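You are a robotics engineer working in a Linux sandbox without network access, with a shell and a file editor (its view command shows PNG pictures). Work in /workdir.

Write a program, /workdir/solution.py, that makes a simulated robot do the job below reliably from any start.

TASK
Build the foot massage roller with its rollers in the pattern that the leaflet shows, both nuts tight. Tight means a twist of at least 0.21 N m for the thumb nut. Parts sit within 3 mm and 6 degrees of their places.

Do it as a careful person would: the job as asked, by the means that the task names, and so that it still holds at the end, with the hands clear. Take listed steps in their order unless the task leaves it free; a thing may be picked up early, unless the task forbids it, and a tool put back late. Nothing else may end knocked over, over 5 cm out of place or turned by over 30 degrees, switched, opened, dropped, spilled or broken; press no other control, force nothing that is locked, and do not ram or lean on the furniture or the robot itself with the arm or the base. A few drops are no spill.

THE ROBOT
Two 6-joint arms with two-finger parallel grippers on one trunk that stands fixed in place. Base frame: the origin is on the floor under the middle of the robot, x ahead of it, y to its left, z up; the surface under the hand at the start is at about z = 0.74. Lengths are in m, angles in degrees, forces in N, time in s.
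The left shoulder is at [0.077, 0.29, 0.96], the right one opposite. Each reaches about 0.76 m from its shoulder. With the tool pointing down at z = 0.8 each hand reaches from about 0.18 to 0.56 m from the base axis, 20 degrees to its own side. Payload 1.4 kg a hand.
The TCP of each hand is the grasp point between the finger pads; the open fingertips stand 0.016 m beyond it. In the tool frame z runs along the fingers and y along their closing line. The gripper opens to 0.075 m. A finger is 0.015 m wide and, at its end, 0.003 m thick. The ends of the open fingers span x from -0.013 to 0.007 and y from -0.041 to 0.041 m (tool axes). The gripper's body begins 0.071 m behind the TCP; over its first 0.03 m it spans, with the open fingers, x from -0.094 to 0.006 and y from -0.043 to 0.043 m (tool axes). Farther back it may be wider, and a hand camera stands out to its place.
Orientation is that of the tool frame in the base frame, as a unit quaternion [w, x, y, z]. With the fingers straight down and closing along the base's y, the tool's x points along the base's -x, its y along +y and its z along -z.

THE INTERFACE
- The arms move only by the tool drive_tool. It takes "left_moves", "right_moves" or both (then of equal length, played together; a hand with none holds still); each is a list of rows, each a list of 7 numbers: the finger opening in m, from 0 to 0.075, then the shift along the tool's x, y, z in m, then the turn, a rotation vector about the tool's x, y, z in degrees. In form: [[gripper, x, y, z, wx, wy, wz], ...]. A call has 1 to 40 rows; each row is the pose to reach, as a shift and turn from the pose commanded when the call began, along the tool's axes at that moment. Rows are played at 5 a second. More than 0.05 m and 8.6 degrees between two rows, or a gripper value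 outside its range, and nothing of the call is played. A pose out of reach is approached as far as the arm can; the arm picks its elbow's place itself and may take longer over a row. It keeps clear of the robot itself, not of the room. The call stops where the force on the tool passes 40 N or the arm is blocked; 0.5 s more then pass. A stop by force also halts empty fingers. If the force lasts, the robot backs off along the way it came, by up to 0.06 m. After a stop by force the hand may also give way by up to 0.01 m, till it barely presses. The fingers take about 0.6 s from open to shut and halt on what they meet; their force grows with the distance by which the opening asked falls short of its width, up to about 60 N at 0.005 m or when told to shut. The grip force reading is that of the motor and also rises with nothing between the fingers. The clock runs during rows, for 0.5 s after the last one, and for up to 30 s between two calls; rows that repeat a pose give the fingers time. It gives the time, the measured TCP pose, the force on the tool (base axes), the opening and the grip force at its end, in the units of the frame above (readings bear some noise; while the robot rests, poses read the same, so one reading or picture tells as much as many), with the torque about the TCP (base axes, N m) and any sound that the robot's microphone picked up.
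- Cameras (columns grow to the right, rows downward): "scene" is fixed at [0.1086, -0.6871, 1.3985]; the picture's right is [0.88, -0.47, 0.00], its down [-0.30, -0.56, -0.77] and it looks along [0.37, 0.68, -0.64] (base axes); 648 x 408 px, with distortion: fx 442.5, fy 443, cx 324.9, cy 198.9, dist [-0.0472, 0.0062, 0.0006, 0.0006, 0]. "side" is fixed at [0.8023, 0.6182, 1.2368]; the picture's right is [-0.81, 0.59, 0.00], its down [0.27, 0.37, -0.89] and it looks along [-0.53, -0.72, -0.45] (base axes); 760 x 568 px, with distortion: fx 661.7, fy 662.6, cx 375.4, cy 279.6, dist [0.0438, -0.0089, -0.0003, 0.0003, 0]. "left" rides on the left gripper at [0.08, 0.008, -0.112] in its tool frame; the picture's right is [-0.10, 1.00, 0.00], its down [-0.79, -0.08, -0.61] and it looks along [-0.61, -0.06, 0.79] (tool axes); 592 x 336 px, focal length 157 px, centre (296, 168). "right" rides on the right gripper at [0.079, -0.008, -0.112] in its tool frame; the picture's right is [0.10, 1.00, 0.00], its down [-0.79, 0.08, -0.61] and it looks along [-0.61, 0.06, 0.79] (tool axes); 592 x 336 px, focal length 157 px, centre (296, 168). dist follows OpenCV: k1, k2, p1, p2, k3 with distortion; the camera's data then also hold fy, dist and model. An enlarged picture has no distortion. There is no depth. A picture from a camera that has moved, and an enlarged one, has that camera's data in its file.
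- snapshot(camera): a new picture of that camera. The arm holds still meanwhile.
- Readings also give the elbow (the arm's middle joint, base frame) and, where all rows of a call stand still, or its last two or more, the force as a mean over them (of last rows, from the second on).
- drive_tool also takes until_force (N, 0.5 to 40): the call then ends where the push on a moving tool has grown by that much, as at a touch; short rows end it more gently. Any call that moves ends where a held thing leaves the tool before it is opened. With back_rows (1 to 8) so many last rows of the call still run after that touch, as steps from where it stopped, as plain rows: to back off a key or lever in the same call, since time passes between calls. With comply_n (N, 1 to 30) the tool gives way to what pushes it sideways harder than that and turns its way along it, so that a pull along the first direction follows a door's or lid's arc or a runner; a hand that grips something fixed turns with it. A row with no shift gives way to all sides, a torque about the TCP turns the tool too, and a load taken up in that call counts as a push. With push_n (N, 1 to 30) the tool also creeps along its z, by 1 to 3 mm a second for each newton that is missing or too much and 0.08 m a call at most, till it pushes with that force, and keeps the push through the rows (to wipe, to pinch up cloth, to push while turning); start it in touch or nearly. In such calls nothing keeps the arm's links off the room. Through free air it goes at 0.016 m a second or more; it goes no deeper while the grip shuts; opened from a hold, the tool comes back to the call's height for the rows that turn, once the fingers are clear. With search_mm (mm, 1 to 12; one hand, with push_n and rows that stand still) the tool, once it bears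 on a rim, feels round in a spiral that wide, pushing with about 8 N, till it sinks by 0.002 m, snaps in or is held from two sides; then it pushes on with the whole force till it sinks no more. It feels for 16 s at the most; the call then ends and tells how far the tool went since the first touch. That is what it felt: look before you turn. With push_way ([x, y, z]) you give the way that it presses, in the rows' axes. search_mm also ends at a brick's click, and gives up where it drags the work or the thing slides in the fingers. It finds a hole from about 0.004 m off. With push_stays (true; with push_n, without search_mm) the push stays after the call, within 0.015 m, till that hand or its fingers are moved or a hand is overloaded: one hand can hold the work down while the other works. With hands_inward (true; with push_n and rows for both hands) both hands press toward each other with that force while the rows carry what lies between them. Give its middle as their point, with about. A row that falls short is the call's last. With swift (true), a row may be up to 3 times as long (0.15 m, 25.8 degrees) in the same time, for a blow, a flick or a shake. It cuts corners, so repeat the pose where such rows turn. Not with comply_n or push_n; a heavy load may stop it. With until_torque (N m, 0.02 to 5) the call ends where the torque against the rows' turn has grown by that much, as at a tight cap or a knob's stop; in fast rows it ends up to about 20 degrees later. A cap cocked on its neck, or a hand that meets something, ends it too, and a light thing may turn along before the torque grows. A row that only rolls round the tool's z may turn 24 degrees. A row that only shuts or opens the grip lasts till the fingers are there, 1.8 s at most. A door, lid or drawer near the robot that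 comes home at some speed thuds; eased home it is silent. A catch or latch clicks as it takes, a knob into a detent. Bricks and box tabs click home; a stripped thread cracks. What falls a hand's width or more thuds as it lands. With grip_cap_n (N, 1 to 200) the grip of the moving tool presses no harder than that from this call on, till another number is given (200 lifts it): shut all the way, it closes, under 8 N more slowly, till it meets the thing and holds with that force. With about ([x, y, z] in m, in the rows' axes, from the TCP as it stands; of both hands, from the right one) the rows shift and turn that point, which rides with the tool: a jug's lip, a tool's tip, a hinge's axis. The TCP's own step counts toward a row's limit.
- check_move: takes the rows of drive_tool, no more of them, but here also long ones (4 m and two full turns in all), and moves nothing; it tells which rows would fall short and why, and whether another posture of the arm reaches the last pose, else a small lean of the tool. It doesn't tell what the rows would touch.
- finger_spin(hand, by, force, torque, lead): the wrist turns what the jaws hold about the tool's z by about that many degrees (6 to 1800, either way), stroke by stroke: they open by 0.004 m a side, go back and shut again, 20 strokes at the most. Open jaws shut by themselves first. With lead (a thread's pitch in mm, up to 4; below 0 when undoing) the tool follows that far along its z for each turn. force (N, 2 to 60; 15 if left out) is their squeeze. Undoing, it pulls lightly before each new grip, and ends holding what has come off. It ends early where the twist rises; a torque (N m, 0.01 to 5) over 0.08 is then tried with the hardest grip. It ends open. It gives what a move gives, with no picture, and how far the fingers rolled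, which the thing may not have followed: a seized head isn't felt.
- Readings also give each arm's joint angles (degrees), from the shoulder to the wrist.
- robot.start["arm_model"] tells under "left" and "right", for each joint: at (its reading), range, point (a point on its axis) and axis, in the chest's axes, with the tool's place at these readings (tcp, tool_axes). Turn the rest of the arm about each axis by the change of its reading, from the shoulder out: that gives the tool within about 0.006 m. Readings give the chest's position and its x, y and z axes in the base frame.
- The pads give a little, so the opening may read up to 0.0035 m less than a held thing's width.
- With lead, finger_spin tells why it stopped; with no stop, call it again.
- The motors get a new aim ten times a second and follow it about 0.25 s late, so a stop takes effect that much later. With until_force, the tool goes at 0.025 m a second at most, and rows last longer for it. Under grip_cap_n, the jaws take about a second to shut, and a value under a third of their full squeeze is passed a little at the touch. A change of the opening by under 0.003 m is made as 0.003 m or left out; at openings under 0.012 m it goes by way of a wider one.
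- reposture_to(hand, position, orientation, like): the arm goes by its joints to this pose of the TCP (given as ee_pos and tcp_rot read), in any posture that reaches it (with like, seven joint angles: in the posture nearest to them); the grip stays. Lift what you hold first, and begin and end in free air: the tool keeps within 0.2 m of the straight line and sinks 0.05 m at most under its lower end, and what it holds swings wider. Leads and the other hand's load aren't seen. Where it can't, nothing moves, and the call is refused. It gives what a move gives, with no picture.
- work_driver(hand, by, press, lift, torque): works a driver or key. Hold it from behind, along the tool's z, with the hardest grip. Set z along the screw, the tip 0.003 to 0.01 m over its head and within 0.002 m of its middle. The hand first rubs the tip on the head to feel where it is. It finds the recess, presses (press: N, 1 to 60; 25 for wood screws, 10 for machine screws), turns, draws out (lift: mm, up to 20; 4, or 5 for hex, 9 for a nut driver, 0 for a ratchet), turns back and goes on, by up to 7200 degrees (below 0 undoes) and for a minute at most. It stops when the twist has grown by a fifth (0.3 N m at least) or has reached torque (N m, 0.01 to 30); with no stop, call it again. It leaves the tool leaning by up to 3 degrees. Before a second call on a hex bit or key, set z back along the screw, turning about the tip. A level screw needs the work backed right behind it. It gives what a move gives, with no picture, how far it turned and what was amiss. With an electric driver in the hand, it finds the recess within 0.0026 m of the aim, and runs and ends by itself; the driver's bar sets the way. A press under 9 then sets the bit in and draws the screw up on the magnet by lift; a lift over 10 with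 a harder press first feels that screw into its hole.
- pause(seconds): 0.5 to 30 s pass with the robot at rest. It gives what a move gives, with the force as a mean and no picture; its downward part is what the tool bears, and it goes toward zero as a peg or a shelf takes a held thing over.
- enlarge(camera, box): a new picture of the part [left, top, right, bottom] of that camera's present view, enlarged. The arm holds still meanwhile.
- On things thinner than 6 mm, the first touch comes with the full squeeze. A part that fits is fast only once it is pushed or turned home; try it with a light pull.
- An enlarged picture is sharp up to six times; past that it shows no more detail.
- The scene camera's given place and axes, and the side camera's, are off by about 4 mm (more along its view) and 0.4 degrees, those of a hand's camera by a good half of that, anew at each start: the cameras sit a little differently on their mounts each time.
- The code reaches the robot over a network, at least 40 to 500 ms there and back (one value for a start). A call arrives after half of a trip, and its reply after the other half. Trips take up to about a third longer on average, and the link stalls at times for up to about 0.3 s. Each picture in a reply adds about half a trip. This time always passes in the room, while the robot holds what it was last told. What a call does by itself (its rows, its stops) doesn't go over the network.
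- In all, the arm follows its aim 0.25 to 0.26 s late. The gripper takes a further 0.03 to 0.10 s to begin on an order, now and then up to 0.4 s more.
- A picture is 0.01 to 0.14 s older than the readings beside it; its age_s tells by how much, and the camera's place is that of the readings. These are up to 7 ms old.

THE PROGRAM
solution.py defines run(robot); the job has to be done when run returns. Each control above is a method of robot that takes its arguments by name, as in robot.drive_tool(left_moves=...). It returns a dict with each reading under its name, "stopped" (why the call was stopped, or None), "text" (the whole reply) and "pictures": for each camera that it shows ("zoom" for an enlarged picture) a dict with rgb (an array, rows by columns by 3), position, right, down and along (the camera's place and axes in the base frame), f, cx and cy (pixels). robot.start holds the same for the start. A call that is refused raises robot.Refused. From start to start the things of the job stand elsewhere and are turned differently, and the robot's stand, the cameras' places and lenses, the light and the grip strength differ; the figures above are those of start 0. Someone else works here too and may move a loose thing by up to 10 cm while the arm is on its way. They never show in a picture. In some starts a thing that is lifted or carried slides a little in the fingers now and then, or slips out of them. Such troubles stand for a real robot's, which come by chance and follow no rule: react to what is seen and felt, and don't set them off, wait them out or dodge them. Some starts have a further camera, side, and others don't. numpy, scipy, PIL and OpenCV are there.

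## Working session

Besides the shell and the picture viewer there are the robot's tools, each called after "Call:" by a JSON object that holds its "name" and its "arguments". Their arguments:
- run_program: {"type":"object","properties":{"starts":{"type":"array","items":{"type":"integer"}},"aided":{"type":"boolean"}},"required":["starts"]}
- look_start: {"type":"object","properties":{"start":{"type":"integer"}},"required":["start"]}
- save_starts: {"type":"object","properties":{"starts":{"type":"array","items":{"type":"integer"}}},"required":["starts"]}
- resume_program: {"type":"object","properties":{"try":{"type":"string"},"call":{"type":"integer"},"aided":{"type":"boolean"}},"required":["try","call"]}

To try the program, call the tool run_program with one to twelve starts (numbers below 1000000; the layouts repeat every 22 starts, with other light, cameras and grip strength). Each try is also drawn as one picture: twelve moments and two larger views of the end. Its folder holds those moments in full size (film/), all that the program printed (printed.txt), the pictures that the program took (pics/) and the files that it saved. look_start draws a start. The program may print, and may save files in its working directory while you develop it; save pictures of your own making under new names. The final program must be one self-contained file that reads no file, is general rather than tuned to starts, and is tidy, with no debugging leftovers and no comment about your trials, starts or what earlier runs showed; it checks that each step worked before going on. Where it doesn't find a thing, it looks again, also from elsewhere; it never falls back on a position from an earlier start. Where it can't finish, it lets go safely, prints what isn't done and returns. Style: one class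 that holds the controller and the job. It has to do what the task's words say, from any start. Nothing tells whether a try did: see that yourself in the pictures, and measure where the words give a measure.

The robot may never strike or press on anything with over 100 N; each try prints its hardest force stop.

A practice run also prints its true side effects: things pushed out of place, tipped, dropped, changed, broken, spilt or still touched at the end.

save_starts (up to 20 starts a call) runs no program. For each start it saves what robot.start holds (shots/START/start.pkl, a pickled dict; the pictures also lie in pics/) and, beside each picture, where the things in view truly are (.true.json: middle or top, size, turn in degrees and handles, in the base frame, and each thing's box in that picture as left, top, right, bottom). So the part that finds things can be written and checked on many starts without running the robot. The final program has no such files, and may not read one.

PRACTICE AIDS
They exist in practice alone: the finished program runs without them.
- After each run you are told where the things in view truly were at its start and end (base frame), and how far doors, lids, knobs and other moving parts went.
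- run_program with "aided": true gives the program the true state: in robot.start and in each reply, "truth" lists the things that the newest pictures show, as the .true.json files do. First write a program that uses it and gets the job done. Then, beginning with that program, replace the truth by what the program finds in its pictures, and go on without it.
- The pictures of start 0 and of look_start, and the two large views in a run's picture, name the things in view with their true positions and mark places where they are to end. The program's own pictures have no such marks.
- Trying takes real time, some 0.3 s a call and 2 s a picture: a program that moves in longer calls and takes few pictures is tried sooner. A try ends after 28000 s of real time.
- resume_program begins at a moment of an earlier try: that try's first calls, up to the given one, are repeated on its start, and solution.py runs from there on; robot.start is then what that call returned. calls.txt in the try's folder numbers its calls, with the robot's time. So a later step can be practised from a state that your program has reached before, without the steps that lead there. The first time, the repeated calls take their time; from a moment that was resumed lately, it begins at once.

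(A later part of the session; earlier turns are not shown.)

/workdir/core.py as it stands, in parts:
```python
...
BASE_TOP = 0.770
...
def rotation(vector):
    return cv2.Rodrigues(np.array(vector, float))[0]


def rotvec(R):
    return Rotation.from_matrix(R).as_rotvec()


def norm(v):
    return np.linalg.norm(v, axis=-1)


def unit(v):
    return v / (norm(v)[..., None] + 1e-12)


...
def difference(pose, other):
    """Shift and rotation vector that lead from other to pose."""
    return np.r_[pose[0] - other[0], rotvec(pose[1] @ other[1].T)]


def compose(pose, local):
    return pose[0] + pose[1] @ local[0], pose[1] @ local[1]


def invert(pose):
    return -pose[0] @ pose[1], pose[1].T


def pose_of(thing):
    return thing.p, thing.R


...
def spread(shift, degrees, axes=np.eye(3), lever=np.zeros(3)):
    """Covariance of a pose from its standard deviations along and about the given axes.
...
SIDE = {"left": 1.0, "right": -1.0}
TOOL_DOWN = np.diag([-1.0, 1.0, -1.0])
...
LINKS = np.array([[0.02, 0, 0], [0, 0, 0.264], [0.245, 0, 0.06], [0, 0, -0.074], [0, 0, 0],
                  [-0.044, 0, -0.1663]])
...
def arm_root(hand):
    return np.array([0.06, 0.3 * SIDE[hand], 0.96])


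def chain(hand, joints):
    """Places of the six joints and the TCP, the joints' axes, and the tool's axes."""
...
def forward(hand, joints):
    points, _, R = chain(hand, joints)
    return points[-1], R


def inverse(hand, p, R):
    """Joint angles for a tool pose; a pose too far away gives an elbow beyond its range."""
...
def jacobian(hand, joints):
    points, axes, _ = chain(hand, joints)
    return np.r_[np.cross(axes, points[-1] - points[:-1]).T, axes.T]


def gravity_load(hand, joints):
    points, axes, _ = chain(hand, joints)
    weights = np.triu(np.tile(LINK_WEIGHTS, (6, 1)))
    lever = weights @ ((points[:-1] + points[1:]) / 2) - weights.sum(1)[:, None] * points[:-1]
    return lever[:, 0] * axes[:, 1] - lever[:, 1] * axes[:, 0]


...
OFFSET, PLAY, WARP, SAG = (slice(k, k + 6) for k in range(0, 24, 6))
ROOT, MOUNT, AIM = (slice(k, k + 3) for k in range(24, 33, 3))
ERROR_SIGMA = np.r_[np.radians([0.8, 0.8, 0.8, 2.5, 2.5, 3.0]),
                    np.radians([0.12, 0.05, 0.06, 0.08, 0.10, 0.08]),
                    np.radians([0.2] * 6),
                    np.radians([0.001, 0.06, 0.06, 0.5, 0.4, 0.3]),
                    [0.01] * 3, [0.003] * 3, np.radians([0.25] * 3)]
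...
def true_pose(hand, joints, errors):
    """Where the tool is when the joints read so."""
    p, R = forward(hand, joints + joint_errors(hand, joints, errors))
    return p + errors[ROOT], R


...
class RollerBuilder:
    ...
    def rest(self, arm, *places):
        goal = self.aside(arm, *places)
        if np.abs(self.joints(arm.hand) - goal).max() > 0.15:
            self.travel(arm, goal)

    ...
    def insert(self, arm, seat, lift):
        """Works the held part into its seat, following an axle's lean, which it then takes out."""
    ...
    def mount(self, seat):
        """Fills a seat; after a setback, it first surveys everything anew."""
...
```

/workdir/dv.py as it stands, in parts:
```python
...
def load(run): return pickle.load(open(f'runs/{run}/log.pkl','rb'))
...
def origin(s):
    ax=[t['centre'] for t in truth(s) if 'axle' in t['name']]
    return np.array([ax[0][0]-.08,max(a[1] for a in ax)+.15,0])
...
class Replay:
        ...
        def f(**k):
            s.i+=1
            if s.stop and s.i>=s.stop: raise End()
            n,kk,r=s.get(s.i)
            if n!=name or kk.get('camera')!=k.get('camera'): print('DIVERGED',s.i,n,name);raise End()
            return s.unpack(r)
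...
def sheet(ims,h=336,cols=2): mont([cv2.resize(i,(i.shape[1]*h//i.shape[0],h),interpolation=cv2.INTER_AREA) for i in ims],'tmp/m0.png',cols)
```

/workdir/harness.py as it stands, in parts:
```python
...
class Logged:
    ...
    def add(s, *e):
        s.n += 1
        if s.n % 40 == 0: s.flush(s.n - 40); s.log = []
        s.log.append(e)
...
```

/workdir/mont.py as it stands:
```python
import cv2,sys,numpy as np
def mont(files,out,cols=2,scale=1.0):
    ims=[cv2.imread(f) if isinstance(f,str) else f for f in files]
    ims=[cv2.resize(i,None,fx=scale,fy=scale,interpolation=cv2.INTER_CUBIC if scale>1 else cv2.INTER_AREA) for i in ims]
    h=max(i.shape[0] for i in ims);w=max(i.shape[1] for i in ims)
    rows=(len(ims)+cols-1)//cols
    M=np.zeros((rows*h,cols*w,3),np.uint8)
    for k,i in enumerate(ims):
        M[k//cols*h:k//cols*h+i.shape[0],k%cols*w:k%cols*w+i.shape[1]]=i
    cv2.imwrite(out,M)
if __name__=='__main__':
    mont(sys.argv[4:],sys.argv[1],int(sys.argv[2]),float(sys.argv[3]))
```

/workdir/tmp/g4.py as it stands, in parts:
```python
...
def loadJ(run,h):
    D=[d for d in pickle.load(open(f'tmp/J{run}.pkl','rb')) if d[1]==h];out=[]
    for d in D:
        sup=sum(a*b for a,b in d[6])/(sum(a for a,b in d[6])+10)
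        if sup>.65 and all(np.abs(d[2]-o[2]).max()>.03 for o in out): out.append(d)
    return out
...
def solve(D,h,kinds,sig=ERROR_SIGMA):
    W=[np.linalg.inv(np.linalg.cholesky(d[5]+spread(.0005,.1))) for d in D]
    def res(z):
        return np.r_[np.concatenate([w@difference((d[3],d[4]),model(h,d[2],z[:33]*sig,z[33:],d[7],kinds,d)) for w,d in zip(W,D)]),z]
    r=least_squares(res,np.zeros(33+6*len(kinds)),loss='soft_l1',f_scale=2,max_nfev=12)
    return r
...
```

View /workdir/tmp/m0.png

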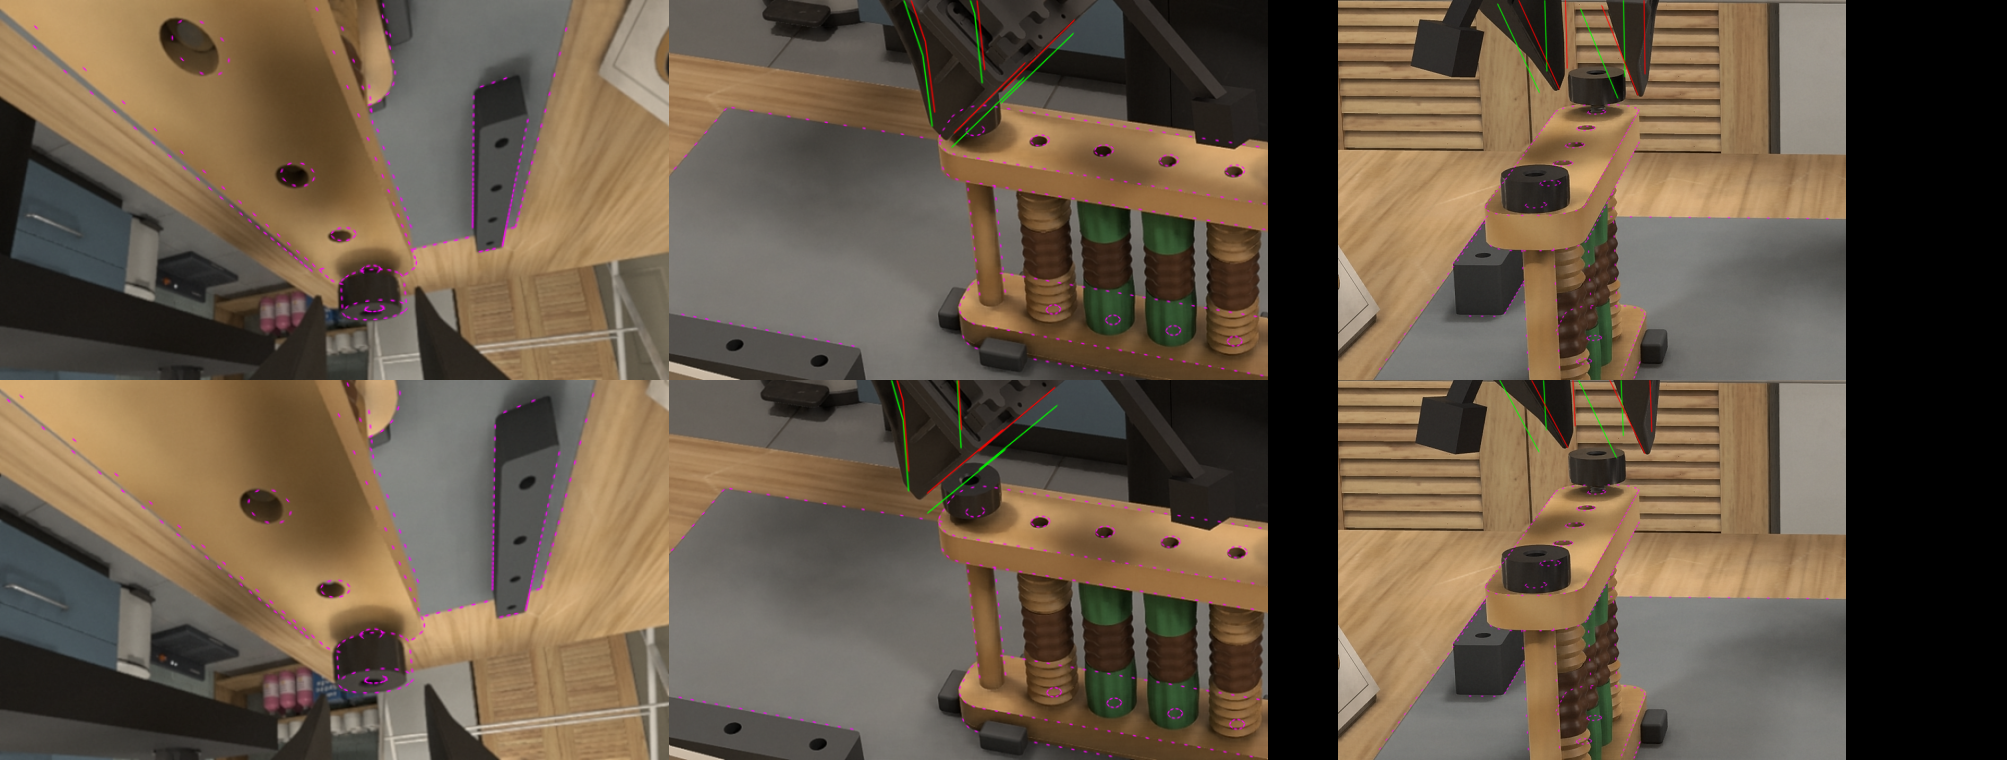

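```bash
cd /workdir && cat > tmp/g9.py <<'E'
from dv import *
import zlib
sys.path.insert(0,'tmp');from g4 import *
def based(run,h):
    D=loadJ(run,h);S=pickle.load(open(f'runs/{run}/states.pkl','rb'));F=pickle.loads(zlib.decompress(S[min(S)]))['frame']
    T=compose((origin(int(run.split('start')[1]))+BASE_TOP*Z,np.eye(3)),invert(pose_of(F)))
    print('world',(compose(T,pose_of(F))[0]-F.p)*1e3,np.degrees(rotvec(T[1])))
    return [(*d[:3],*compose(T,d[3:5]),*d[5:]) for d in D]
if __name__=='__main__':
  run,h=sys.argv[1].split(':');D=based(run,h)
  e=D[12][9]
  np.set_printoptions(precision=1,formatter={'float':lambda v:'%5.1f'%v})
  rows=[];Q=[]
  for d in D:
    q=d[2];m=d[7];R=d[4]@(rotation(e[AIM])@m[1]).T;p=d[3]-R@(m[0]+e[MOUNT])
    if np.sqrt(np.trace(d[5][:3,:3]))>float(sys.argv[2]) or any(np.abs(q-o).max()<.1 for o in Q): continue
    Q.append(q);f=forward(h,q);w=chain(h,q)[0][4]
    rows.append((q[2],'%4d'%d[0],np.degrees(q).round(),(p-f[0])*1e3,(p-R@TOOL_DOWN@LINKS[5]-w)*1e3,np.degrees(rotvec(R@f[1].T)),np.degrees(inverse(h,p,R)-q)))
  for r in sorted(rows,key=lambda r:r[0]): print(*r[1:])
E
./py tmp/g9.py 033_start50:left .0016
```

```text
world [ 3. -1.  0.] [0. 0. 0.]
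  18 [  3.0  47.0 -51.0 -15.0  -1.0 -14.0] [-10.4  -6.1  -4.2] [  3.7   1.0  -3.4] [ -2.3   4.7  -0.2] [  0.1   5.2  -9.3   8.8  -2.1   0.3]
1116 [-27.0  55.0 -48.0 -24.0 -36.0 -72.0] [-11.3   8.0  -2.3] [  2.3   5.9  -2.1] [  0.8   5.1   0.1] [  0.7   2.7  -5.0   7.3  -1.7  -0.3]
 723 [-13.0  44.0 -47.0 -16.0  10.0  32.0] [ -6.5   1.7  -3.6] [ 10.0   5.1  -2.6] [ -1.1   5.5   0.1] [  0.9   8.1 -14.5  11.6  -2.4  -0.1]
 386 [-32.0  51.0 -46.0 -23.0 -12.0 -47.0] [ -5.3   9.2  -4.9] [ 10.7   4.9  -3.8] [  1.4   5.3  -0.2] [  1.1   6.7 -12.0  10.8  -1.9  -0.9]
  20 [-16.0  45.0 -45.0 -19.0   9.0  24.0] [ -7.3   4.6  -6.0] [  7.9   7.0  -4.8] [ -0.8   5.1   0.2] [  1.1   5.0  -8.3   7.9  -2.3  -0.1]
1155 [-18.0  43.0 -45.0 -21.0   8.0  17.0] [ -6.6   6.5  -6.1] [  7.9   8.3  -4.4] [ -0.6   4.9   0.2] [  1.2   4.3  -7.0   7.2  -2.3  -0.3]
1387 [  1.0  42.0 -44.0 -21.0  -3.0 -18.0] [ -8.1  -2.3  -4.7] [  5.5   4.1  -3.2] [ -2.2   4.6   0.0] [  0.5   4.7  -8.1   8.0  -2.1   0.3]
 789 [-20.0  59.0 -40.0 -35.0 -26.0 -69.0] [-10.1   1.7  -3.8] [  4.4   1.3  -2.8] [  0.2   5.0  -0.2] [  0.3   4.0  -7.4   8.2  -1.6  -0.1]
 292 [-24.0  46.0 -35.0 -19.0  -6.0 -57.0] [ -1.6   9.2  -2.8] [ 14.1   8.6  -2.7] [  0.2   5.2   0.8] [  1.6   5.8  -9.9   9.0  -1.9  -0.6]
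   6 [-26.0  34.0 -29.0 -25.0   3.0  10.0] [ -0.1  10.6  -2.4] [ 15.7  10.0  -1.8] [  0.2   5.3   0.5] [  2.0   5.0  -8.2   8.1  -2.4  -0.8]
 317 [-24.0  41.0 -29.0 -28.0 -14.0 -55.0] [ -0.1  12.8  -4.2] [ 15.4  12.5  -3.5] [  0.1   5.2   0.8] [  2.1   4.9  -8.0   8.1  -2.2  -0.9]
 795 [-22.0  41.0 -28.0 -30.0 -26.0 -66.0] [ -1.7   8.6  -3.5] [ 12.9   7.8  -2.7] [  0.3   5.1   0.4] [  1.5   4.8  -8.1   8.4  -1.8  -0.7]
 895 [-48.0  54.0 -25.0 -63.0   1.0  -3.0] [  6.3  17.9 -12.0] [ 21.0  10.3  -7.5] [  2.7   5.1  -0.2] [  2.5   3.8  -6.3   7.9  -3.0  -1.3]
 943 [-16.0  39.0 -23.0 -23.0 -17.0 -81.0] [ -2.1   6.7  -1.1] [ 12.3   8.4  -0.7] [ -0.6   4.9   0.8] [  1.4   4.5  -7.6   7.8  -1.9  -0.5]
 605 [-21.0  37.0 -22.0 -30.0 -13.0 -57.0] [ -0.8   9.3  -4.4] [ 14.6   9.5  -3.2] [ -0.1   5.2   0.6] [  1.8   4.7  -7.4   7.7  -2.1  -0.7]
 709 [-25.0  30.0 -22.0 -31.0   9.0  19.0] [  1.2   9.9  -5.6] [ 17.2   9.0  -3.4] [  0.2   5.4   0.4] [  2.0   5.0  -7.5   7.4  -2.4  -0.7]
 580 [-20.0  35.0 -17.0 -36.0 -18.0 -58.0] [ -0.7   9.0  -4.3] [ 14.5   9.6  -3.1] [ -0.2   5.2   0.8] [  1.7   4.5  -7.0   7.6  -2.1  -0.4]
 713 [-21.0  21.0 -10.0 -16.0   2.0  31.0] [  3.3   7.5   1.8] [ 19.3   9.2  -1.6] [ -0.3   5.5   1.1] [  2.3   5.2  -7.1   7.0  -2.3  -1.0]
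1143 [-20.0  22.0 -10.0 -30.0 -12.0 -48.0] [ -2.6   5.7  -4.6] [ 11.9   5.3  -3.3] [  0.1   4.9   0.4] [  1.3   3.7  -4.9   5.9  -1.7  -0.4]
   8 [-18.0  19.0  -4.0 -33.0 -11.0 -41.0] [ -2.0   4.7  -4.3] [ 13.0   4.9  -3.2] [ -0.1   5.1   0.4] [  1.3   3.9  -5.1   6.0  -1.8  -0.4]
 423 [-10.0  36.0  -2.0 -42.0  13.0  80.0] [ -1.0   3.5  -0.9] [ 14.1   8.9  -0.7] [ -1.9   5.1   0.9] [  1.5   4.0  -6.7   7.3  -2.7  -0.4]
 711 [-15.0  16.0  -2.0 -34.0  -9.0 -33.0] [ -1.2   4.2  -4.3] [ 14.4   5.8  -2.9] [ -0.6   5.2   0.4] [  1.4   4.3  -5.5   6.2  -2.1  -0.4]
 921 [-14.0  24.0   1.0 -54.0 -19.0 -38.0] [ -0.2   5.0  -4.3] [ 14.4   6.6  -1.8] [ -0.6   5.1   0.0] [  1.3   4.0  -6.1   7.1  -2.1  -0.5]
  63 [ 30.0  -4.0  18.0 -27.0 -42.0 -78.0] [  1.6 -10.0  -0.8] [  8.2   0.3  -2.4] [ -4.2   2.8   0.7] [ -0.8   2.3  -1.8   2.2  -1.9   2.6]
 378 [ -6.0  20.0  24.0 -69.0  -0.0  -5.0] [  0.3   3.4  -5.2] [ 15.0   8.1  -3.1] [ -1.7   5.0   0.4] [  1.5   3.9  -5.4   6.3  -2.3  -0.2]
 536 [-41.0  18.0  25.0 -105.0  28.0  16.0] [  7.9  12.2 -16.6] [ 17.2   9.4  -5.9] [  2.3   4.4  -0.9] [  2.7   2.0  -2.6   5.0  -3.6  -1.0]
 501 [-42.0  18.0  37.0 -123.0  40.0  17.0] [ 13.2  10.7 -18.4] [ 19.9  10.4  -8.4] [  2.4   4.0  -1.5] [  3.3   2.5  -2.4   3.5  -4.7  -1.7]
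 770 [-39.0  20.0  38.0 -132.0  19.0   7.0] [ 11.0  10.5 -20.6] [ 19.0  10.5  -8.8] [  2.3   4.1  -1.6] [  3.1   2.3  -2.5   4.6  -4.7  -0.9]
 663 [-34.0  13.0  43.0 -131.0  15.0   4.0] [  9.6  10.6 -21.2] [ 17.3  11.2  -9.8] [  1.9   4.1  -1.5] [  3.2   2.6  -2.1   3.8  -4.6  -0.8]
```

```bash
cd /workdir && cat tmp/g3_x.txt; cat > tmp/h1.py <<'E'
from dv import *
sys.path.insert(0,'tmp');import g4;from g4 import *
def model(h,q,e,x,mount,kinds,d):
    dq=e[OFFSET]+e[SAG]*gravity_load(h,q);c=np.r_[e[ROOT],0,0,0];kind=kinds[0]
    J=jacobian(h,q+dq*('q' in kinds[1]))
    if kind=='dls': lam=.03*np.exp(x[6]);v=J.T@np.linalg.solve(J@J.T+lam**2*np.eye(6),c)
    else: v=np.linalg.solve(J,c)
    cap=.12*np.exp(x[6]);s=1
    if kind=='max': s=min(1,cap/(np.abs(v).max()+1e-9))
    if kind=='two': s=min(1,cap/(norm(v)+1e-9))
    if kind=='soft': s=1/math.hypot(1,norm(v)/cap)
    if 'j' in kinds[1]: p,R=forward(h,q+dq+s*v)
    else: p,R=forward(h,q+dq);p=p+s*c[:3]
    pre=rotation(.005*x[:3]);o=np.array([.47,0,.77]);p=o+pre@(p-o)+.004*x[3:6];R=pre@R
    return p+R@(mount[0]+e[MOUNT]),R@rotation(e[AIM])@mount[1]
g4.model=model
if __name__=='__main__':
  for a in sys.argv[1:]:
    run,h=a.split(':');D=loadJ(run,h);print(a,len(D))
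    for kinds in (['none','c'],['max','c'],['two','c'],['soft','c'],['max','j'],['two','j'],['dls','j']):
        r=solve(D,h,kinds);e=r.x[:33]*ERROR_SIGMA;print(kinds,round(2*r.cost),np.degrees(e[OFFSET]),np.degrees(e[SAG]),e[ROOT]*1e3,r.x[33:40])
E
./py tmp/h1.py 033_start50:left 033_start50:right
```

```text
Giving up, as 6 attempts with the nut have failed. Not fitted: nut.
The hands could not be withdrawn; what they hold is let go where it is.
283
033_start50:left 96
['none', 'c'] 2517 [ 0.56 -1.06 -0.55  5.76 -2.25  0.39] [ 0.    0.09 -0.04  0.72 -0.41  0.01] [15.23  2.68 -4.41] [-0.24 -1.75  0.    0.5   0.11 -0.17  0.  ]
['max', 'c'] 1476 [ 0.01 -0.58  0.4   4.48 -2.39  0.42] [-0.    0.04  0.05  0.32 -0.06  0.03] [28.31  7.45 -0.3 ] [ 0.36 -1.5   1.91 -1.59  0.35 -0.16  0.64]
['two', 'c'] 1460 [ 0.01 -0.59  0.36  4.51 -2.39  0.4 ] [ 0.    0.04  0.05  0.32 -0.03  0.03] [28.66  8.09 -0.35] [ 0.33 -1.5   1.93 -1.69  0.17 -0.18  0.87]
['soft', 'c'] 1623 [-0.08 -0.5   0.44  4.43 -2.4   0.45] [ 0.    0.03  0.04  0.26 -0.48  0.02] [45.35 11.46  1.17] [ 0.43 -1.33  2.02 -4.83 -0.48 -0.86  1.83]
['max', 'j'] 1546 [ 0.39 -0.28  0.24  4.59 -2.39  0.42] [ 0.    0.03  0.06  0.25 -0.4   0.02] [23.27  6.73 -0.92] [ 0.71 -2.11  0.49 -0.57 -0.2   0.23  0.41]
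['two', 'j'] 1533 [ 0.38 -0.27  0.2   4.61 -2.39  0.41] [ 0.    0.03  0.06  0.25 -0.38  0.01] [23.56  7.27 -0.94] [ 0.71 -2.13  0.56 -0.62 -0.31  0.22  0.64]
['dls', 'j'] 2065 [ 0.41  0.12 -1.01  5.18 -2.47  0.37] [ 0.   -0.01  0.15  0.24 -0.93 -0.  ] [ 37.64   2.3  -17.92] [ 0.97 -2.06  0.62 -4.35  0.49  4.08 -1.19]
033_start50:right 74
['none', 'c'] 603 [-0.46  0.48 -0.16  0.89  1.66 -3.15] [-0.    0.04  0.03 -0.19  0.01 -0.01] [ 1.95 -2.45  1.13] [-1.17 -2.33 -0.12  0.08 -0.1   0.05  0.  ]
['max', 'c'] 603 [-0.46  0.48 -0.16  0.89  1.66 -3.15] [-0.    0.04  0.03 -0.19  0.01 -0.01] [ 1.95 -2.45  1.13] [-1.17 -2.33 -0.12  0.08 -0.1   0.05  0.  ]
['two', 'c'] 603 [-0.46  0.48 -0.16  0.89  1.66 -3.15] [-0.    0.04  0.03 -0.19  0.01 -0.01] [ 1.95 -2.45  1.13] [-1.17 -2.33 -0.12  0.08 -0.1   0.05  0.  ]
['soft', 'c'] 602 [-0.46  0.5  -0.17  0.88  1.66 -3.15] [ 0.    0.04  0.04 -0.19  0.02 -0.01] [ 1.56 -2.56  2.01] [-1.18 -2.33 -0.1   0.17 -0.07 -0.14 -0.02]
['max', 'j'] 602 [-0.42  0.49 -0.17  0.91  1.65 -3.15] [ 0.    0.04  0.04 -0.21  0.   -0.01] [ 1.89 -3.97  0.6 ] [-1.23 -2.31 -0.24  0.14  0.21  0.13  0.  ]
['two', 'j'] 602 [-0.42  0.49 -0.17  0.91  1.65 -3.15] [ 0.    0.04  0.04 -0.21  0.   -0.01] [ 1.89 -3.97  0.6 ] [-1.23 -2.31 -0.24  0.14  0.21  0.13  0.  ]
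['dls', 'j'] 603 [-0.47  0.48 -0.16  0.9   1.66 -3.15] [-0.    0.04  0.04 -0.2   0.   -0.01] [ 1.43 -2.49  0.35] [-1.23 -2.33 -0.08  0.21 -0.09  0.21 -0.44]
```

```bash
cd /workdir && cat > tmp/h2.py <<'E'
from dv import *
sys.path.insert(0,'tmp');from h1 import *
run,h=sys.argv[1].split(':');D=loadJ(run,h);kinds=['none','c']
G=[d for d in D if d[2][2]>np.radians(-20)]
r=solve(G,h,kinds);e=r.x[:33]*ERROR_SIGMA;print(len(G),2*r.cost,np.degrees(e[OFFSET]),np.degrees(e[SAG]),e[ROOT]*1e3,r.x[33:])
np.set_printoptions(precision=1,formatter={'float':lambda v:'%5.1f'%v})
rows=[]
for d in D:
    q=d[2];m=model(h,q,e,r.x[33:],d[7],kinds,d);df=difference((d[3],d[4]),m)
    C=np.linalg.inv(d[5]+spread(.0001,.12));P=np.linalg.inv(C[:3,:3]);t=P@(C@df)[:3];rest=df-np.r_[t,0,0,0]
    v=np.linalg.solve(jacobian(h,q),[.02,.008,0,0,0,0])
    if np.sqrt(np.trace(P))<.0012: rows.append((norm(v),'%4d'%d[0],np.degrees(q).round(),forward(h,q)[0]*1e3,t*1e3,int(rest@C@rest),np.degrees(v[:3])))
for r in sorted(rows,key=lambda r:-r[0])[:60]: print(*r[1:])
E
./py tmp/h2.py 033_start50:left
```

```text
51 625.0018190816063 [ 0.81 -0.46 -0.14  4.93 -2.46  0.21] [ 0.   -0.    0.09  0.21  0.33  0.02] [16.66  2.76 -4.05] [ 0.35 -1.33  0.08  0.53  0.11 -0.16  0.    0.    0.    0.    0.    0.  ]
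  18 [  3.0  47.0 -51.0 -15.0  -1.0 -14.0] [551.5 332.0 975.9] [ -9.0  -5.8  -2.1] 25 [  0.8   9.8 -17.7]
1126 [-27.0  57.0 -52.0 -22.0 -40.0 -73.0] [511.5 -17.0 922.2] [-18.1  -8.8  -1.9] 38 [  1.8   8.5 -16.1]
1353 [-27.0  56.0 -50.0 -22.0 -36.0 -74.0] [511.8  -6.6 912.0] [-14.6  -7.5  -5.3] 36 [  1.8   7.7 -14.6]
1317 [-28.0  55.0 -49.0 -23.0 -35.0 -72.0] [511.0  -7.8 915.2] [-14.9  -4.8  -1.3] 20 [  1.9   7.3 -13.8]
1279 [-13.0  45.0 -49.0 -15.0  10.0  33.0] [540.0 199.2 982.6] [ -8.8  -4.1  -1.6] 17 [  1.5   7.9 -14.0]
1116 [-27.0  55.0 -48.0 -24.0 -36.0 -72.0] [509.7  -7.3 914.2] [-14.0  -4.9  -1.6] 14 [  1.8   7.1 -13.3]
 721 [  6.0  42.0 -43.0 -22.0   1.0  -6.0] [552.2 358.2 982.6] [ -5.3  -2.7  -1.8] 5 [  0.7   8.0 -13.8]
1387 [  1.0  42.0 -44.0 -21.0  -3.0 -18.0] [554.2 314.8 982.4] [ -6.2  -2.8  -1.6] 6 [  0.9   7.9 -13.7]
1153 [  1.0  42.0 -43.0 -21.0  -4.0 -20.0] [550.1 315.6 980.5] [ -6.2  -2.3  -2.0] 5 [  0.9   7.7 -13.3]
 397 [-30.0  54.0 -51.0 -19.0 -15.0 -48.0] [503.0  27.4 918.0] [-10.7  -6.4  -2.7] 76 [  1.9   6.9 -12.9]
 723 [-13.0  44.0 -47.0 -16.0  10.0  32.0] [535.9 198.6 982.0] [ -5.7  -4.3  -1.3] 14 [  1.5   7.4 -13.0]
1215 [  2.0  42.0 -42.0 -22.0  -2.0 -15.0] [550.9 324.6 979.0] [ -5.8  -1.2  -1.6] 7 [  0.9   7.5 -12.9]
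 417 [-30.0  52.0 -49.0 -19.0 -14.0 -49.0] [505.1  35.1 927.9] [ -7.9  -3.7  -1.6] 28 [  1.9   6.6 -12.1]
 789 [-20.0  59.0 -40.0 -35.0 -26.0 -69.0] [565.4  81.5 838.3] [-10.0  -8.3  -2.2] 43 [  1.6   6.3 -12.0]
  20 [-16.0  45.0 -45.0 -19.0   9.0  24.0] [539.6 176.5 966.7] [ -6.5  -2.5  -3.4] 3 [  1.6   6.9 -12.1]
  16 [ 14.0  39.0 -36.0 -13.0   1.0 -15.0] [478.8 420.9 971.6] [ -2.2   1.7  -1.2] 0 [  0.4   7.0 -11.7]
1389 [-18.0  43.0 -45.0 -21.0   8.0  20.0] [537.7 158.3 984.2] [ -5.6  -1.7  -1.0] 7 [  1.7   6.6 -11.6]
1385 [ 11.0  38.0 -36.0 -13.0   1.0 -19.0] [483.9 401.6 977.8] [ -1.6   1.4  -1.5] 0 [  0.5   7.0 -11.5]
1155 [-18.0  43.0 -45.0 -21.0   8.0  17.0] [536.8 155.9 984.0] [ -5.3  -1.4  -2.1] 3 [  1.7   6.5 -11.2]
1151 [ 11.0  37.0 -35.0 -13.0   0.0 -21.0] [482.4 397.2 976.6] [ -1.3  -0.1  -1.8] 1 [  0.5   6.8 -11.2]
1217 [-17.0  42.0 -43.0 -22.0   9.0  22.0] [536.5 166.0 980.6] [ -5.1  -1.5  -1.7] 5 [  1.6   6.3 -10.8]
 386 [-32.0  51.0 -46.0 -23.0 -12.0 -47.0] [496.5  17.4 918.4] [ -6.4  -3.5  -2.4] 41 [  2.0   5.6 -10.2]
 561 [ -7.0  53.0 -29.0 -49.0   1.0  -4.0] [597.6 243.1 839.1] [ -4.3  -4.2  -2.4] 4 [  1.2   5.5 -10.1]
 292 [-24.0  46.0 -35.0 -19.0  -6.0 -57.0] [501.5 126.3 915.4] [ -1.3  -0.3  -1.8] 4 [  1.9   5.1  -8.9]
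 305 [-24.0  44.0 -35.0 -19.0  -6.0 -57.0] [502.4 124.9 930.3] [ -0.2  -0.1  -0.5] 2 [  1.9   5.0  -8.7]
 795 [-22.0  41.0 -28.0 -30.0 -26.0 -66.0] [506.3  78.7 922.0] [ -2.0  -1.5  -1.6] 4 [  1.8   4.8  -8.2]
 943 [-16.0  39.0 -23.0 -23.0 -17.0 -81.0] [502.9 165.3 914.7] [ -1.0  -0.1  -0.2] 1 [  1.7   4.8  -8.0]
 836 [-23.0  40.0 -25.0 -32.0 -25.0 -67.0] [506.5  77.9 919.8] [ -1.7   0.8  -0.4] 4 [  1.9   4.6  -7.7]
 317 [-24.0  41.0 -29.0 -28.0 -14.0 -55.0] [500.8 100.2 918.8] [ -0.4   2.8  -2.2] 3 [  1.9   4.6  -7.8]
1006 [-16.0  38.0 -21.0 -25.0 -17.0 -80.0] [502.0 166.1 905.8] [ -2.2  -0.8  -0.6] 0 [  1.7   4.7  -7.7]
 867 [-23.0  38.0 -24.0 -32.0 -25.0 -66.0] [501.5  78.2 929.8] [ -1.6  -0.4  -1.7] 3 [  1.9   4.5  -7.5]
 568 [-20.0  39.0 -24.0 -29.0 -15.0 -58.0] [504.7 133.9 917.2] [ -0.6   0.9  -1.6] 5 [  1.8   4.6  -7.6]
 342 [-24.0  39.0 -27.0 -28.0 -15.0 -54.0] [497.6  94.1 931.7] [ -0.2   1.6  -0.1] 0 [  1.9   4.5  -7.5]
 324 [-24.0  40.0 -25.0 -31.0 -14.0 -54.0] [498.7  93.6 919.3] [ -0.6   2.4  -2.0] 1 [  1.9   4.3  -7.2]
 605 [-21.0  37.0 -22.0 -30.0 -13.0 -57.0] [501.2 125.7 927.7] [ -0.3   0.3  -1.4] 1 [  1.9   4.4  -7.1]
 580 [-20.0  35.0 -17.0 -36.0 -18.0 -58.0] [502.4 126.4 914.7] [ -0.6   0.5  -1.2] 5 [  1.8   4.2  -6.8]
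 286 [  4.0  37.0  -2.0 -49.0   1.0  -5.0] [490.7 334.3 835.9] [  0.1   1.1  -1.2] 1 [  0.9   4.3  -7.2]
 592 [-21.0  36.0 -18.0 -34.0 -14.0 -57.0] [498.3 126.6 916.4] [ -0.3   0.7  -0.0] 1 [  1.9   4.2  -6.8]
   6 [-26.0  34.0 -29.0 -25.0   3.0  10.0] [474.5 102.2 973.8] [ -0.2   0.1   0.6] 0 [  2.1   4.2  -6.7]
 587 [-20.0  34.0 -14.0 -40.0 -17.0 -58.0] [506.9 125.4 912.6] [ -0.5  -0.2   0.7] 1 [  1.9   4.1  -6.5]
1375 [-28.0  34.0 -30.0 -30.0   5.0   6.0] [489.6  79.8 990.1] [  1.0   0.5  -0.8] 3 [  2.1   4.1  -6.4]
1203 [-28.0  33.0 -28.0 -31.0   5.0   9.0] [487.3  85.5 985.9] [  1.5   1.3  -1.6] 27 [  2.1   4.0  -6.2]
 423 [-10.0  36.0  -2.0 -42.0  13.0  80.0] [490.1 215.3 844.2] [ -0.5  -1.4   0.4] 2 [  1.6   3.8  -6.2]
 928 [-14.0  23.0  -2.0 -50.0 -19.0 -38.0] [499.1 161.9 941.2] [  0.4  -0.0  -0.3] 1 [  1.8   4.0  -5.8]
 921 [-14.0  24.0   1.0 -54.0 -19.0 -38.0] [498.7 163.7 921.6] [  0.7  -1.4   1.6] 1 [  1.7   3.9  -5.7]
 709 [-25.0  30.0 -22.0 -31.0   9.0  19.0] [480.0 115.2 981.4] [  1.3  -0.7  -0.5] 3 [  2.1   3.8  -5.8]
1143 [-20.0  22.0 -10.0 -30.0 -12.0 -48.0] [450.9 155.8 973.7] [ -0.9  -1.7  -0.5] 7 [  2.1   4.0  -5.5]
 933 [-19.0  27.0 -10.0 -43.0   2.0   1.0] [496.3 159.6 942.3] [  1.3   0.5  -0.2] 2 [  1.9   3.9  -5.7]
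1059 [-18.0  29.0  -4.0 -50.0   3.0   3.0] [496.8 161.0 911.2] [ -1.0  -2.6  -0.8] 13 [  1.9   3.7  -5.5]
1377 [-21.0  20.0  -7.0 -31.0 -11.0 -45.0] [441.2 155.0 973.9] [ -1.2  -1.6  -0.2] 3 [  2.2   3.8  -5.2]
   8 [-18.0  19.0  -4.0 -33.0 -11.0 -41.0] [441.2 171.2 967.2] [ -0.4  -2.2  -0.2] 5 [  2.1   3.9  -5.2]
 715 [  3.0  12.0   4.0 -19.0   2.0  27.0] [360.9 302.0 968.9] [ -2.1   2.0   2.7] 28 [  1.2   4.5  -5.4]
1205 [-20.0  19.0  -5.0 -32.0 -11.0 -43.0] [440.3 162.3 972.9] [ -1.6  -1.1  -0.4] 5 [  2.2   3.8  -5.1]
1145 [-29.0  27.0 -19.0 -14.0   1.0  19.0] [382.1 110.5 973.9] [ -0.6   2.1   4.1] 13 [  2.4   3.5  -5.2]
 711 [-15.0  16.0  -2.0 -34.0  -9.0 -33.0] [441.8 196.0 974.1] [  0.6  -1.3   0.3] 1 [  2.0   4.0  -5.2]
  12 [ -2.0  13.0   3.0 -19.0   2.0  21.0] [361.2 277.8 965.3] [  1.3  -0.8  -0.5] 12 [  1.5   4.3  -5.3]
 713 [-21.0  21.0 -10.0 -16.0   2.0  31.0] [382.0 155.9 974.3] [  3.0  -0.2   0.3] 3 [  2.2   3.7  -5.1]
1209 [ -4.0  13.0   3.0 -20.0   2.0  20.0] [362.8 267.9 965.1] [  1.2   0.4  -1.5] 6 [  1.6   4.2  -5.2]
  10 [-25.0  24.0 -13.0 -16.0   2.0  24.0] [381.2 132.7 970.8] [  0.2   0.6   3.5] 24 [  2.3   3.5  -5.1]
1379 [-28.0  26.0 -17.0 -15.0   2.0  21.0] [382.6 115.5 974.8] [ -0.2   1.1   4.0] 10 [  2.4   3.5  -5.0]
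```

```bash
cd /workdir && cat >> tmp/h2.py <<'E'
pickle.dump([(np.radians(r[2]),r[4],[d[2] for d in D if d[0]==int(r[1])][0]) for r in rows],open('tmp/h2.pkl','wb'))
E
./py tmp/h2.py 033_start50:left >/dev/null; cat > tmp/h3.py <<'E'
from dv import *
A=pickle.load(open('tmp/h2.pkl','rb'));u=unit(np.array([-.87,-.45,-.15]));h='left'
def sc(P,label):
    P=np.array(P);im=np.full((260,400,3),255,np.uint8);lo,hi=P.min(0),P.max(0)
    for p in P: cv2.circle(im,(int(10+380*(p[0]-lo[0])/(hi[0]-lo[0])),int(250-230*(p[1]-lo[1])/(hi[1]-lo[1]))),2,(200,0,0),-1)
    cv2.putText(im,f'{label} {lo[0]:.3f}..{hi[0]:.3f}',(4,12),0,.45,(0,0,0));cv2.rectangle(im,(0,0),(399,259),(0,0,0));return im
S=lambda J:np.linalg.svd(J)[1]
W=lambda w:np.diag([1,1,1,w,w,w])
F={'s6':lambda q:S(jacobian(h,q))[-1],'s6 w.3':lambda q:S(W(.3)@jacobian(h,q))[-1],'s6 w.1':lambda q:S(W(.1)@jacobian(h,q))[-1],'s3':lambda q:S(jacobian(h,q)[:3])[-1],'det':lambda q:S(jacobian(h,q)).prod(),'dist':lambda q:norm(forward(h,q)[0]-arm_root(h)),'s33':lambda q:S(jacobian(h,q)[:3,:3])[-1],'q3':lambda q:q[2],'q2':lambda q:q[1]}
sheet([sc([(f(q),t@u) for _,t,q in A],k) for k,f in F.items()],260,3)
E
./py tmp/h3.py
```

```text
(no output)
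```

View /workdir/tmp/m0.png

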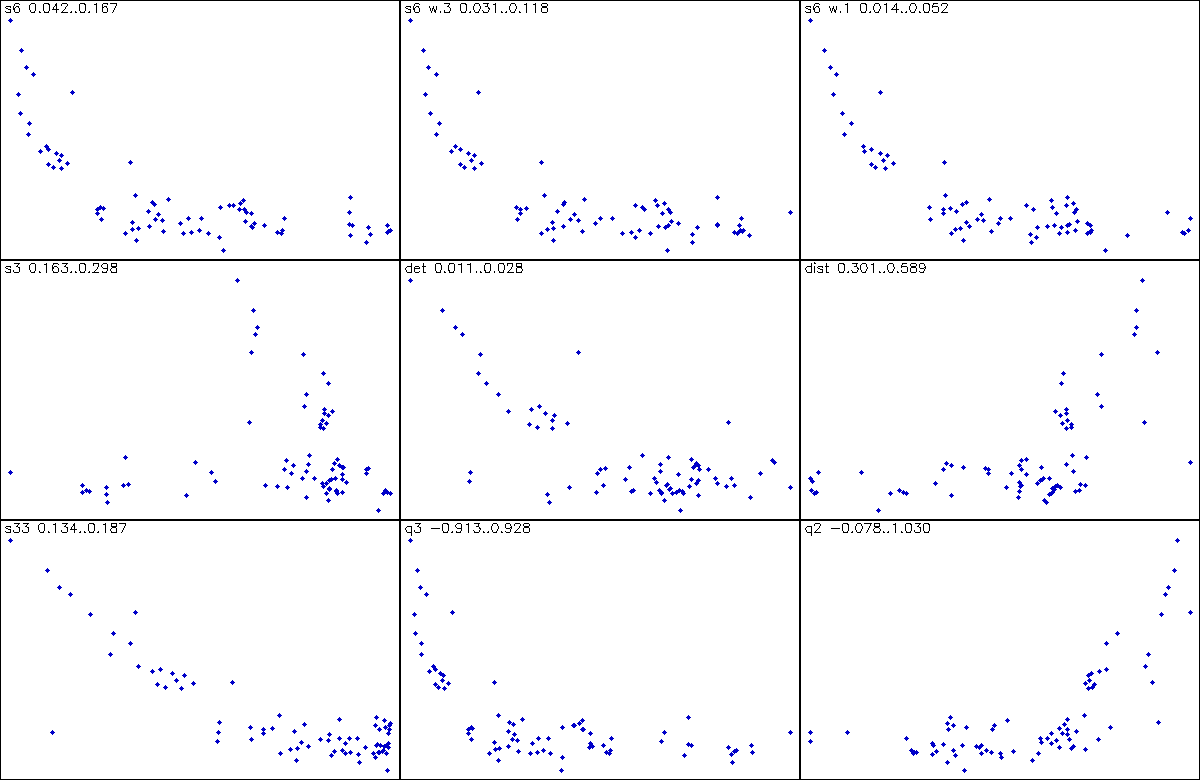

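```bash
cd /workdir && cat tmp/g3_x.txt | tail -5; cat > tmp/h4.py <<'E'
from dv import *
import zlib
seen=set()
for f in sorted(glob.glob('runs/0[23]*/states.pkl'))[::-1]:
    s=f.split('start')[1].split('/')[0]
    if s in seen: continue
    try:
        S=pickle.load(open(f,'rb'));d=pickle.loads(zlib.decompress(S[max(S)]))
    except Exception as e: continue
    seen.add(s);o=[]
    for h in SIDE:
        e=d['arms'][h].errors
        if len(e)!=33: continue
        e=e*np.r_[[1]*6,[0]*12,[1]*15]
        r=[]
        for q3 in (-20,-35,-45,-55):
            q=np.radians([-20*SIDE[h],45,q3,-25,0,0]);r.append(round(math.degrees(inverse(h,*true_pose(h,q,e))[2])-q3))
        o.append(f'{(e[ROOT]*1e3).round()} {np.degrees(e[OFFSET][3:]).round(1)} {r}')
    if o: print(f.split('/')[1],d['frame'].p[0].round(2),*o)
E
./py tmp/h4.py
```

```text
Giving up, as 6 attempts with the nut have failed. Not fitted: nut.
The hands could not be withdrawn; what they hold is let go where it is.
283
The massage roller is built and both nuts are tight.
242
033_start80 0.4 [ 0. -4. -2.] [1.8 0.4 3.3] [-1, -1, -1, -1] [14. -5.  1.] [1.1 1.8 0.3] [-5, -7, -10, -21]
033_start77 0.5 [ 3.  8. -1.] [ 1.4 -0.4  2.3] [0, 0, 0, 0] [-13.   8.   2.] [-1.9 -0.1  3.8] [4, 5, 6, 7]
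033_start74 0.55 [-11.   3.   2.] [-3.2 -0.6 -1.4] [5, 6, 7, 8] [2. 5. 1.] [ 1.1 -0.5 -1.4] [-2, -3, -3, -5]
033_start73 0.38 [-31.  -2.   2.] [-2.1  1.4  3.7] [12, 14, 16, 18] [-20.  -1.   1.] [0.3 0.1 0.6] [7, 9, 11, 13]
033_start71 0.39 [-8.  0. -1.] [-0.2  1.3 -0.2] [2, 3, 4, 6] [8. 5. 0.] [3.  0.5 1. ] [-4, -5, -6, -11]
033_start70 0.39 [ 4. -3.  1.] [ 2.3  1.5 -0.5] [-2, -3, -4, -6] [-14.  -3.   4.] [-2.5 -1.5 -1.8] [6, 7, 8, 9]
033_start69 0.44 [-20. -12.   3.] [-1.   0.9  0.7] [6, 7, 8, 10] [ 4. -6. -1.] [ 2.9 -2.   3.2] [0, 0, 0, 0]
033_start67 0.4 [-3. -1.  1.] [0.5 1.8 2.7] [0, 0, 0, 1] [ 9. -1.  2.] [ 0.9  0.3 -2.4] [-4, -5, -7, -13]
033_start66 0.45 [10.  1. -1.] [1.3 2.7 3.7] [-5, -6, -7, -12] [13. -1.  1.] [ 2.1  1.2 -3. ] [-5, -7, -10, -21]
033_start59 0.4 [ 7.  7. -2.] [ 3.6 -2.  -0.4] [-2, -2, -3, -4] [-8.  4.  1.] [-1.8  2.2 -0.5] [3, 3, 4, 5]
033_start50 0.5 [11.  6. -7.] [ 5.7 -2.9 -0.1] [-4, -4, -5, -5] [ 0. -2.  2.] [ 0.7  1.1 -3.1] [0, 0, 0, 0]
033_start46 0.45 [7. 2. 0.] [1.2 0.2 4.1] [-3, -4, -5, -8] [ 1. -1.  0.] [ 2.1 -0.2  1.1] [0, 0, 0, -1]
032_start65 0.39 [ 0. -5.  0.] [ 2.5 -0.2 -2.5] [-1, -1, -1, -2] [ 9. -0.  2.] [ 1.7 -0.5  3. ] [-4, -5, -7, -14]
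032_start64 0.45 [-2.  1.  3.] [-0.8  0.3 -2.2] [1, 1, 1, 1] [ 2.  4. -2.] [ 2. -1.  0.] [-1, -1, -1, -2]
032_start63 0.45 [  4. -10.  -1.] [ 2.1 -2.1 -0.6] [-3, -4, -6, -9] [-6. -9.  2.] [-1.8 -1.7  2.4] [4, 5, 5, 7]
032_start61 0.4 [-20.  -8.   4.] [-3.   0.8  2.2] [7, 8, 9, 11] [12. -5. -1.] [ 2.6 -1.1  0.5] [-4, -5, -7, -12]
032_start60 0.51 [17. -3. -2.] [2.5 1.8 2.8] [-8, -11, -15, -21] [ 5. -2. -0.] [0.4 1.7 2.1] [-2, -2, -3, -4]
032_start57 0.44 [-6. -8.  5.] [ 0.1  1.4 -2.3] [2, 2, 2, 1] [-21.  -7.   4.] [-4.5  1.1  1.9] [9, 10, 12, 14]
032_start56 0.5 [-11.   8.   3.] [-2.8  0.9  2.8] [6, 7, 8, 9] [-0.  9.  3.] [-0.7 -1.6 -3.6] [-1, -1, -2, -4]
032_start54 0.45 [ 0. -3. -1.] [ 0.1 -0.9  3.3] [0, 0, 0, -1] [13. -4. -0.] [ 2.2 -2.1  0.1] [-5, -7, -10, -21]
032_start53 0.51 [ 7. -8.  3.] [-0.5 -1.  -1.2] [-4, -6, -8, -18] [  7. -10.   2.] [-0.4  0.6 -2.9] [-2, -2, -3, -5]
031_start26 0.4 [17.  4. -2.] [ 2.3  1.6 -0.2] [-6, -8, -11, -21] [-8.  3.  2.] [-2.3 -1.5 -1.7] [3, 3, 4, 5]
```

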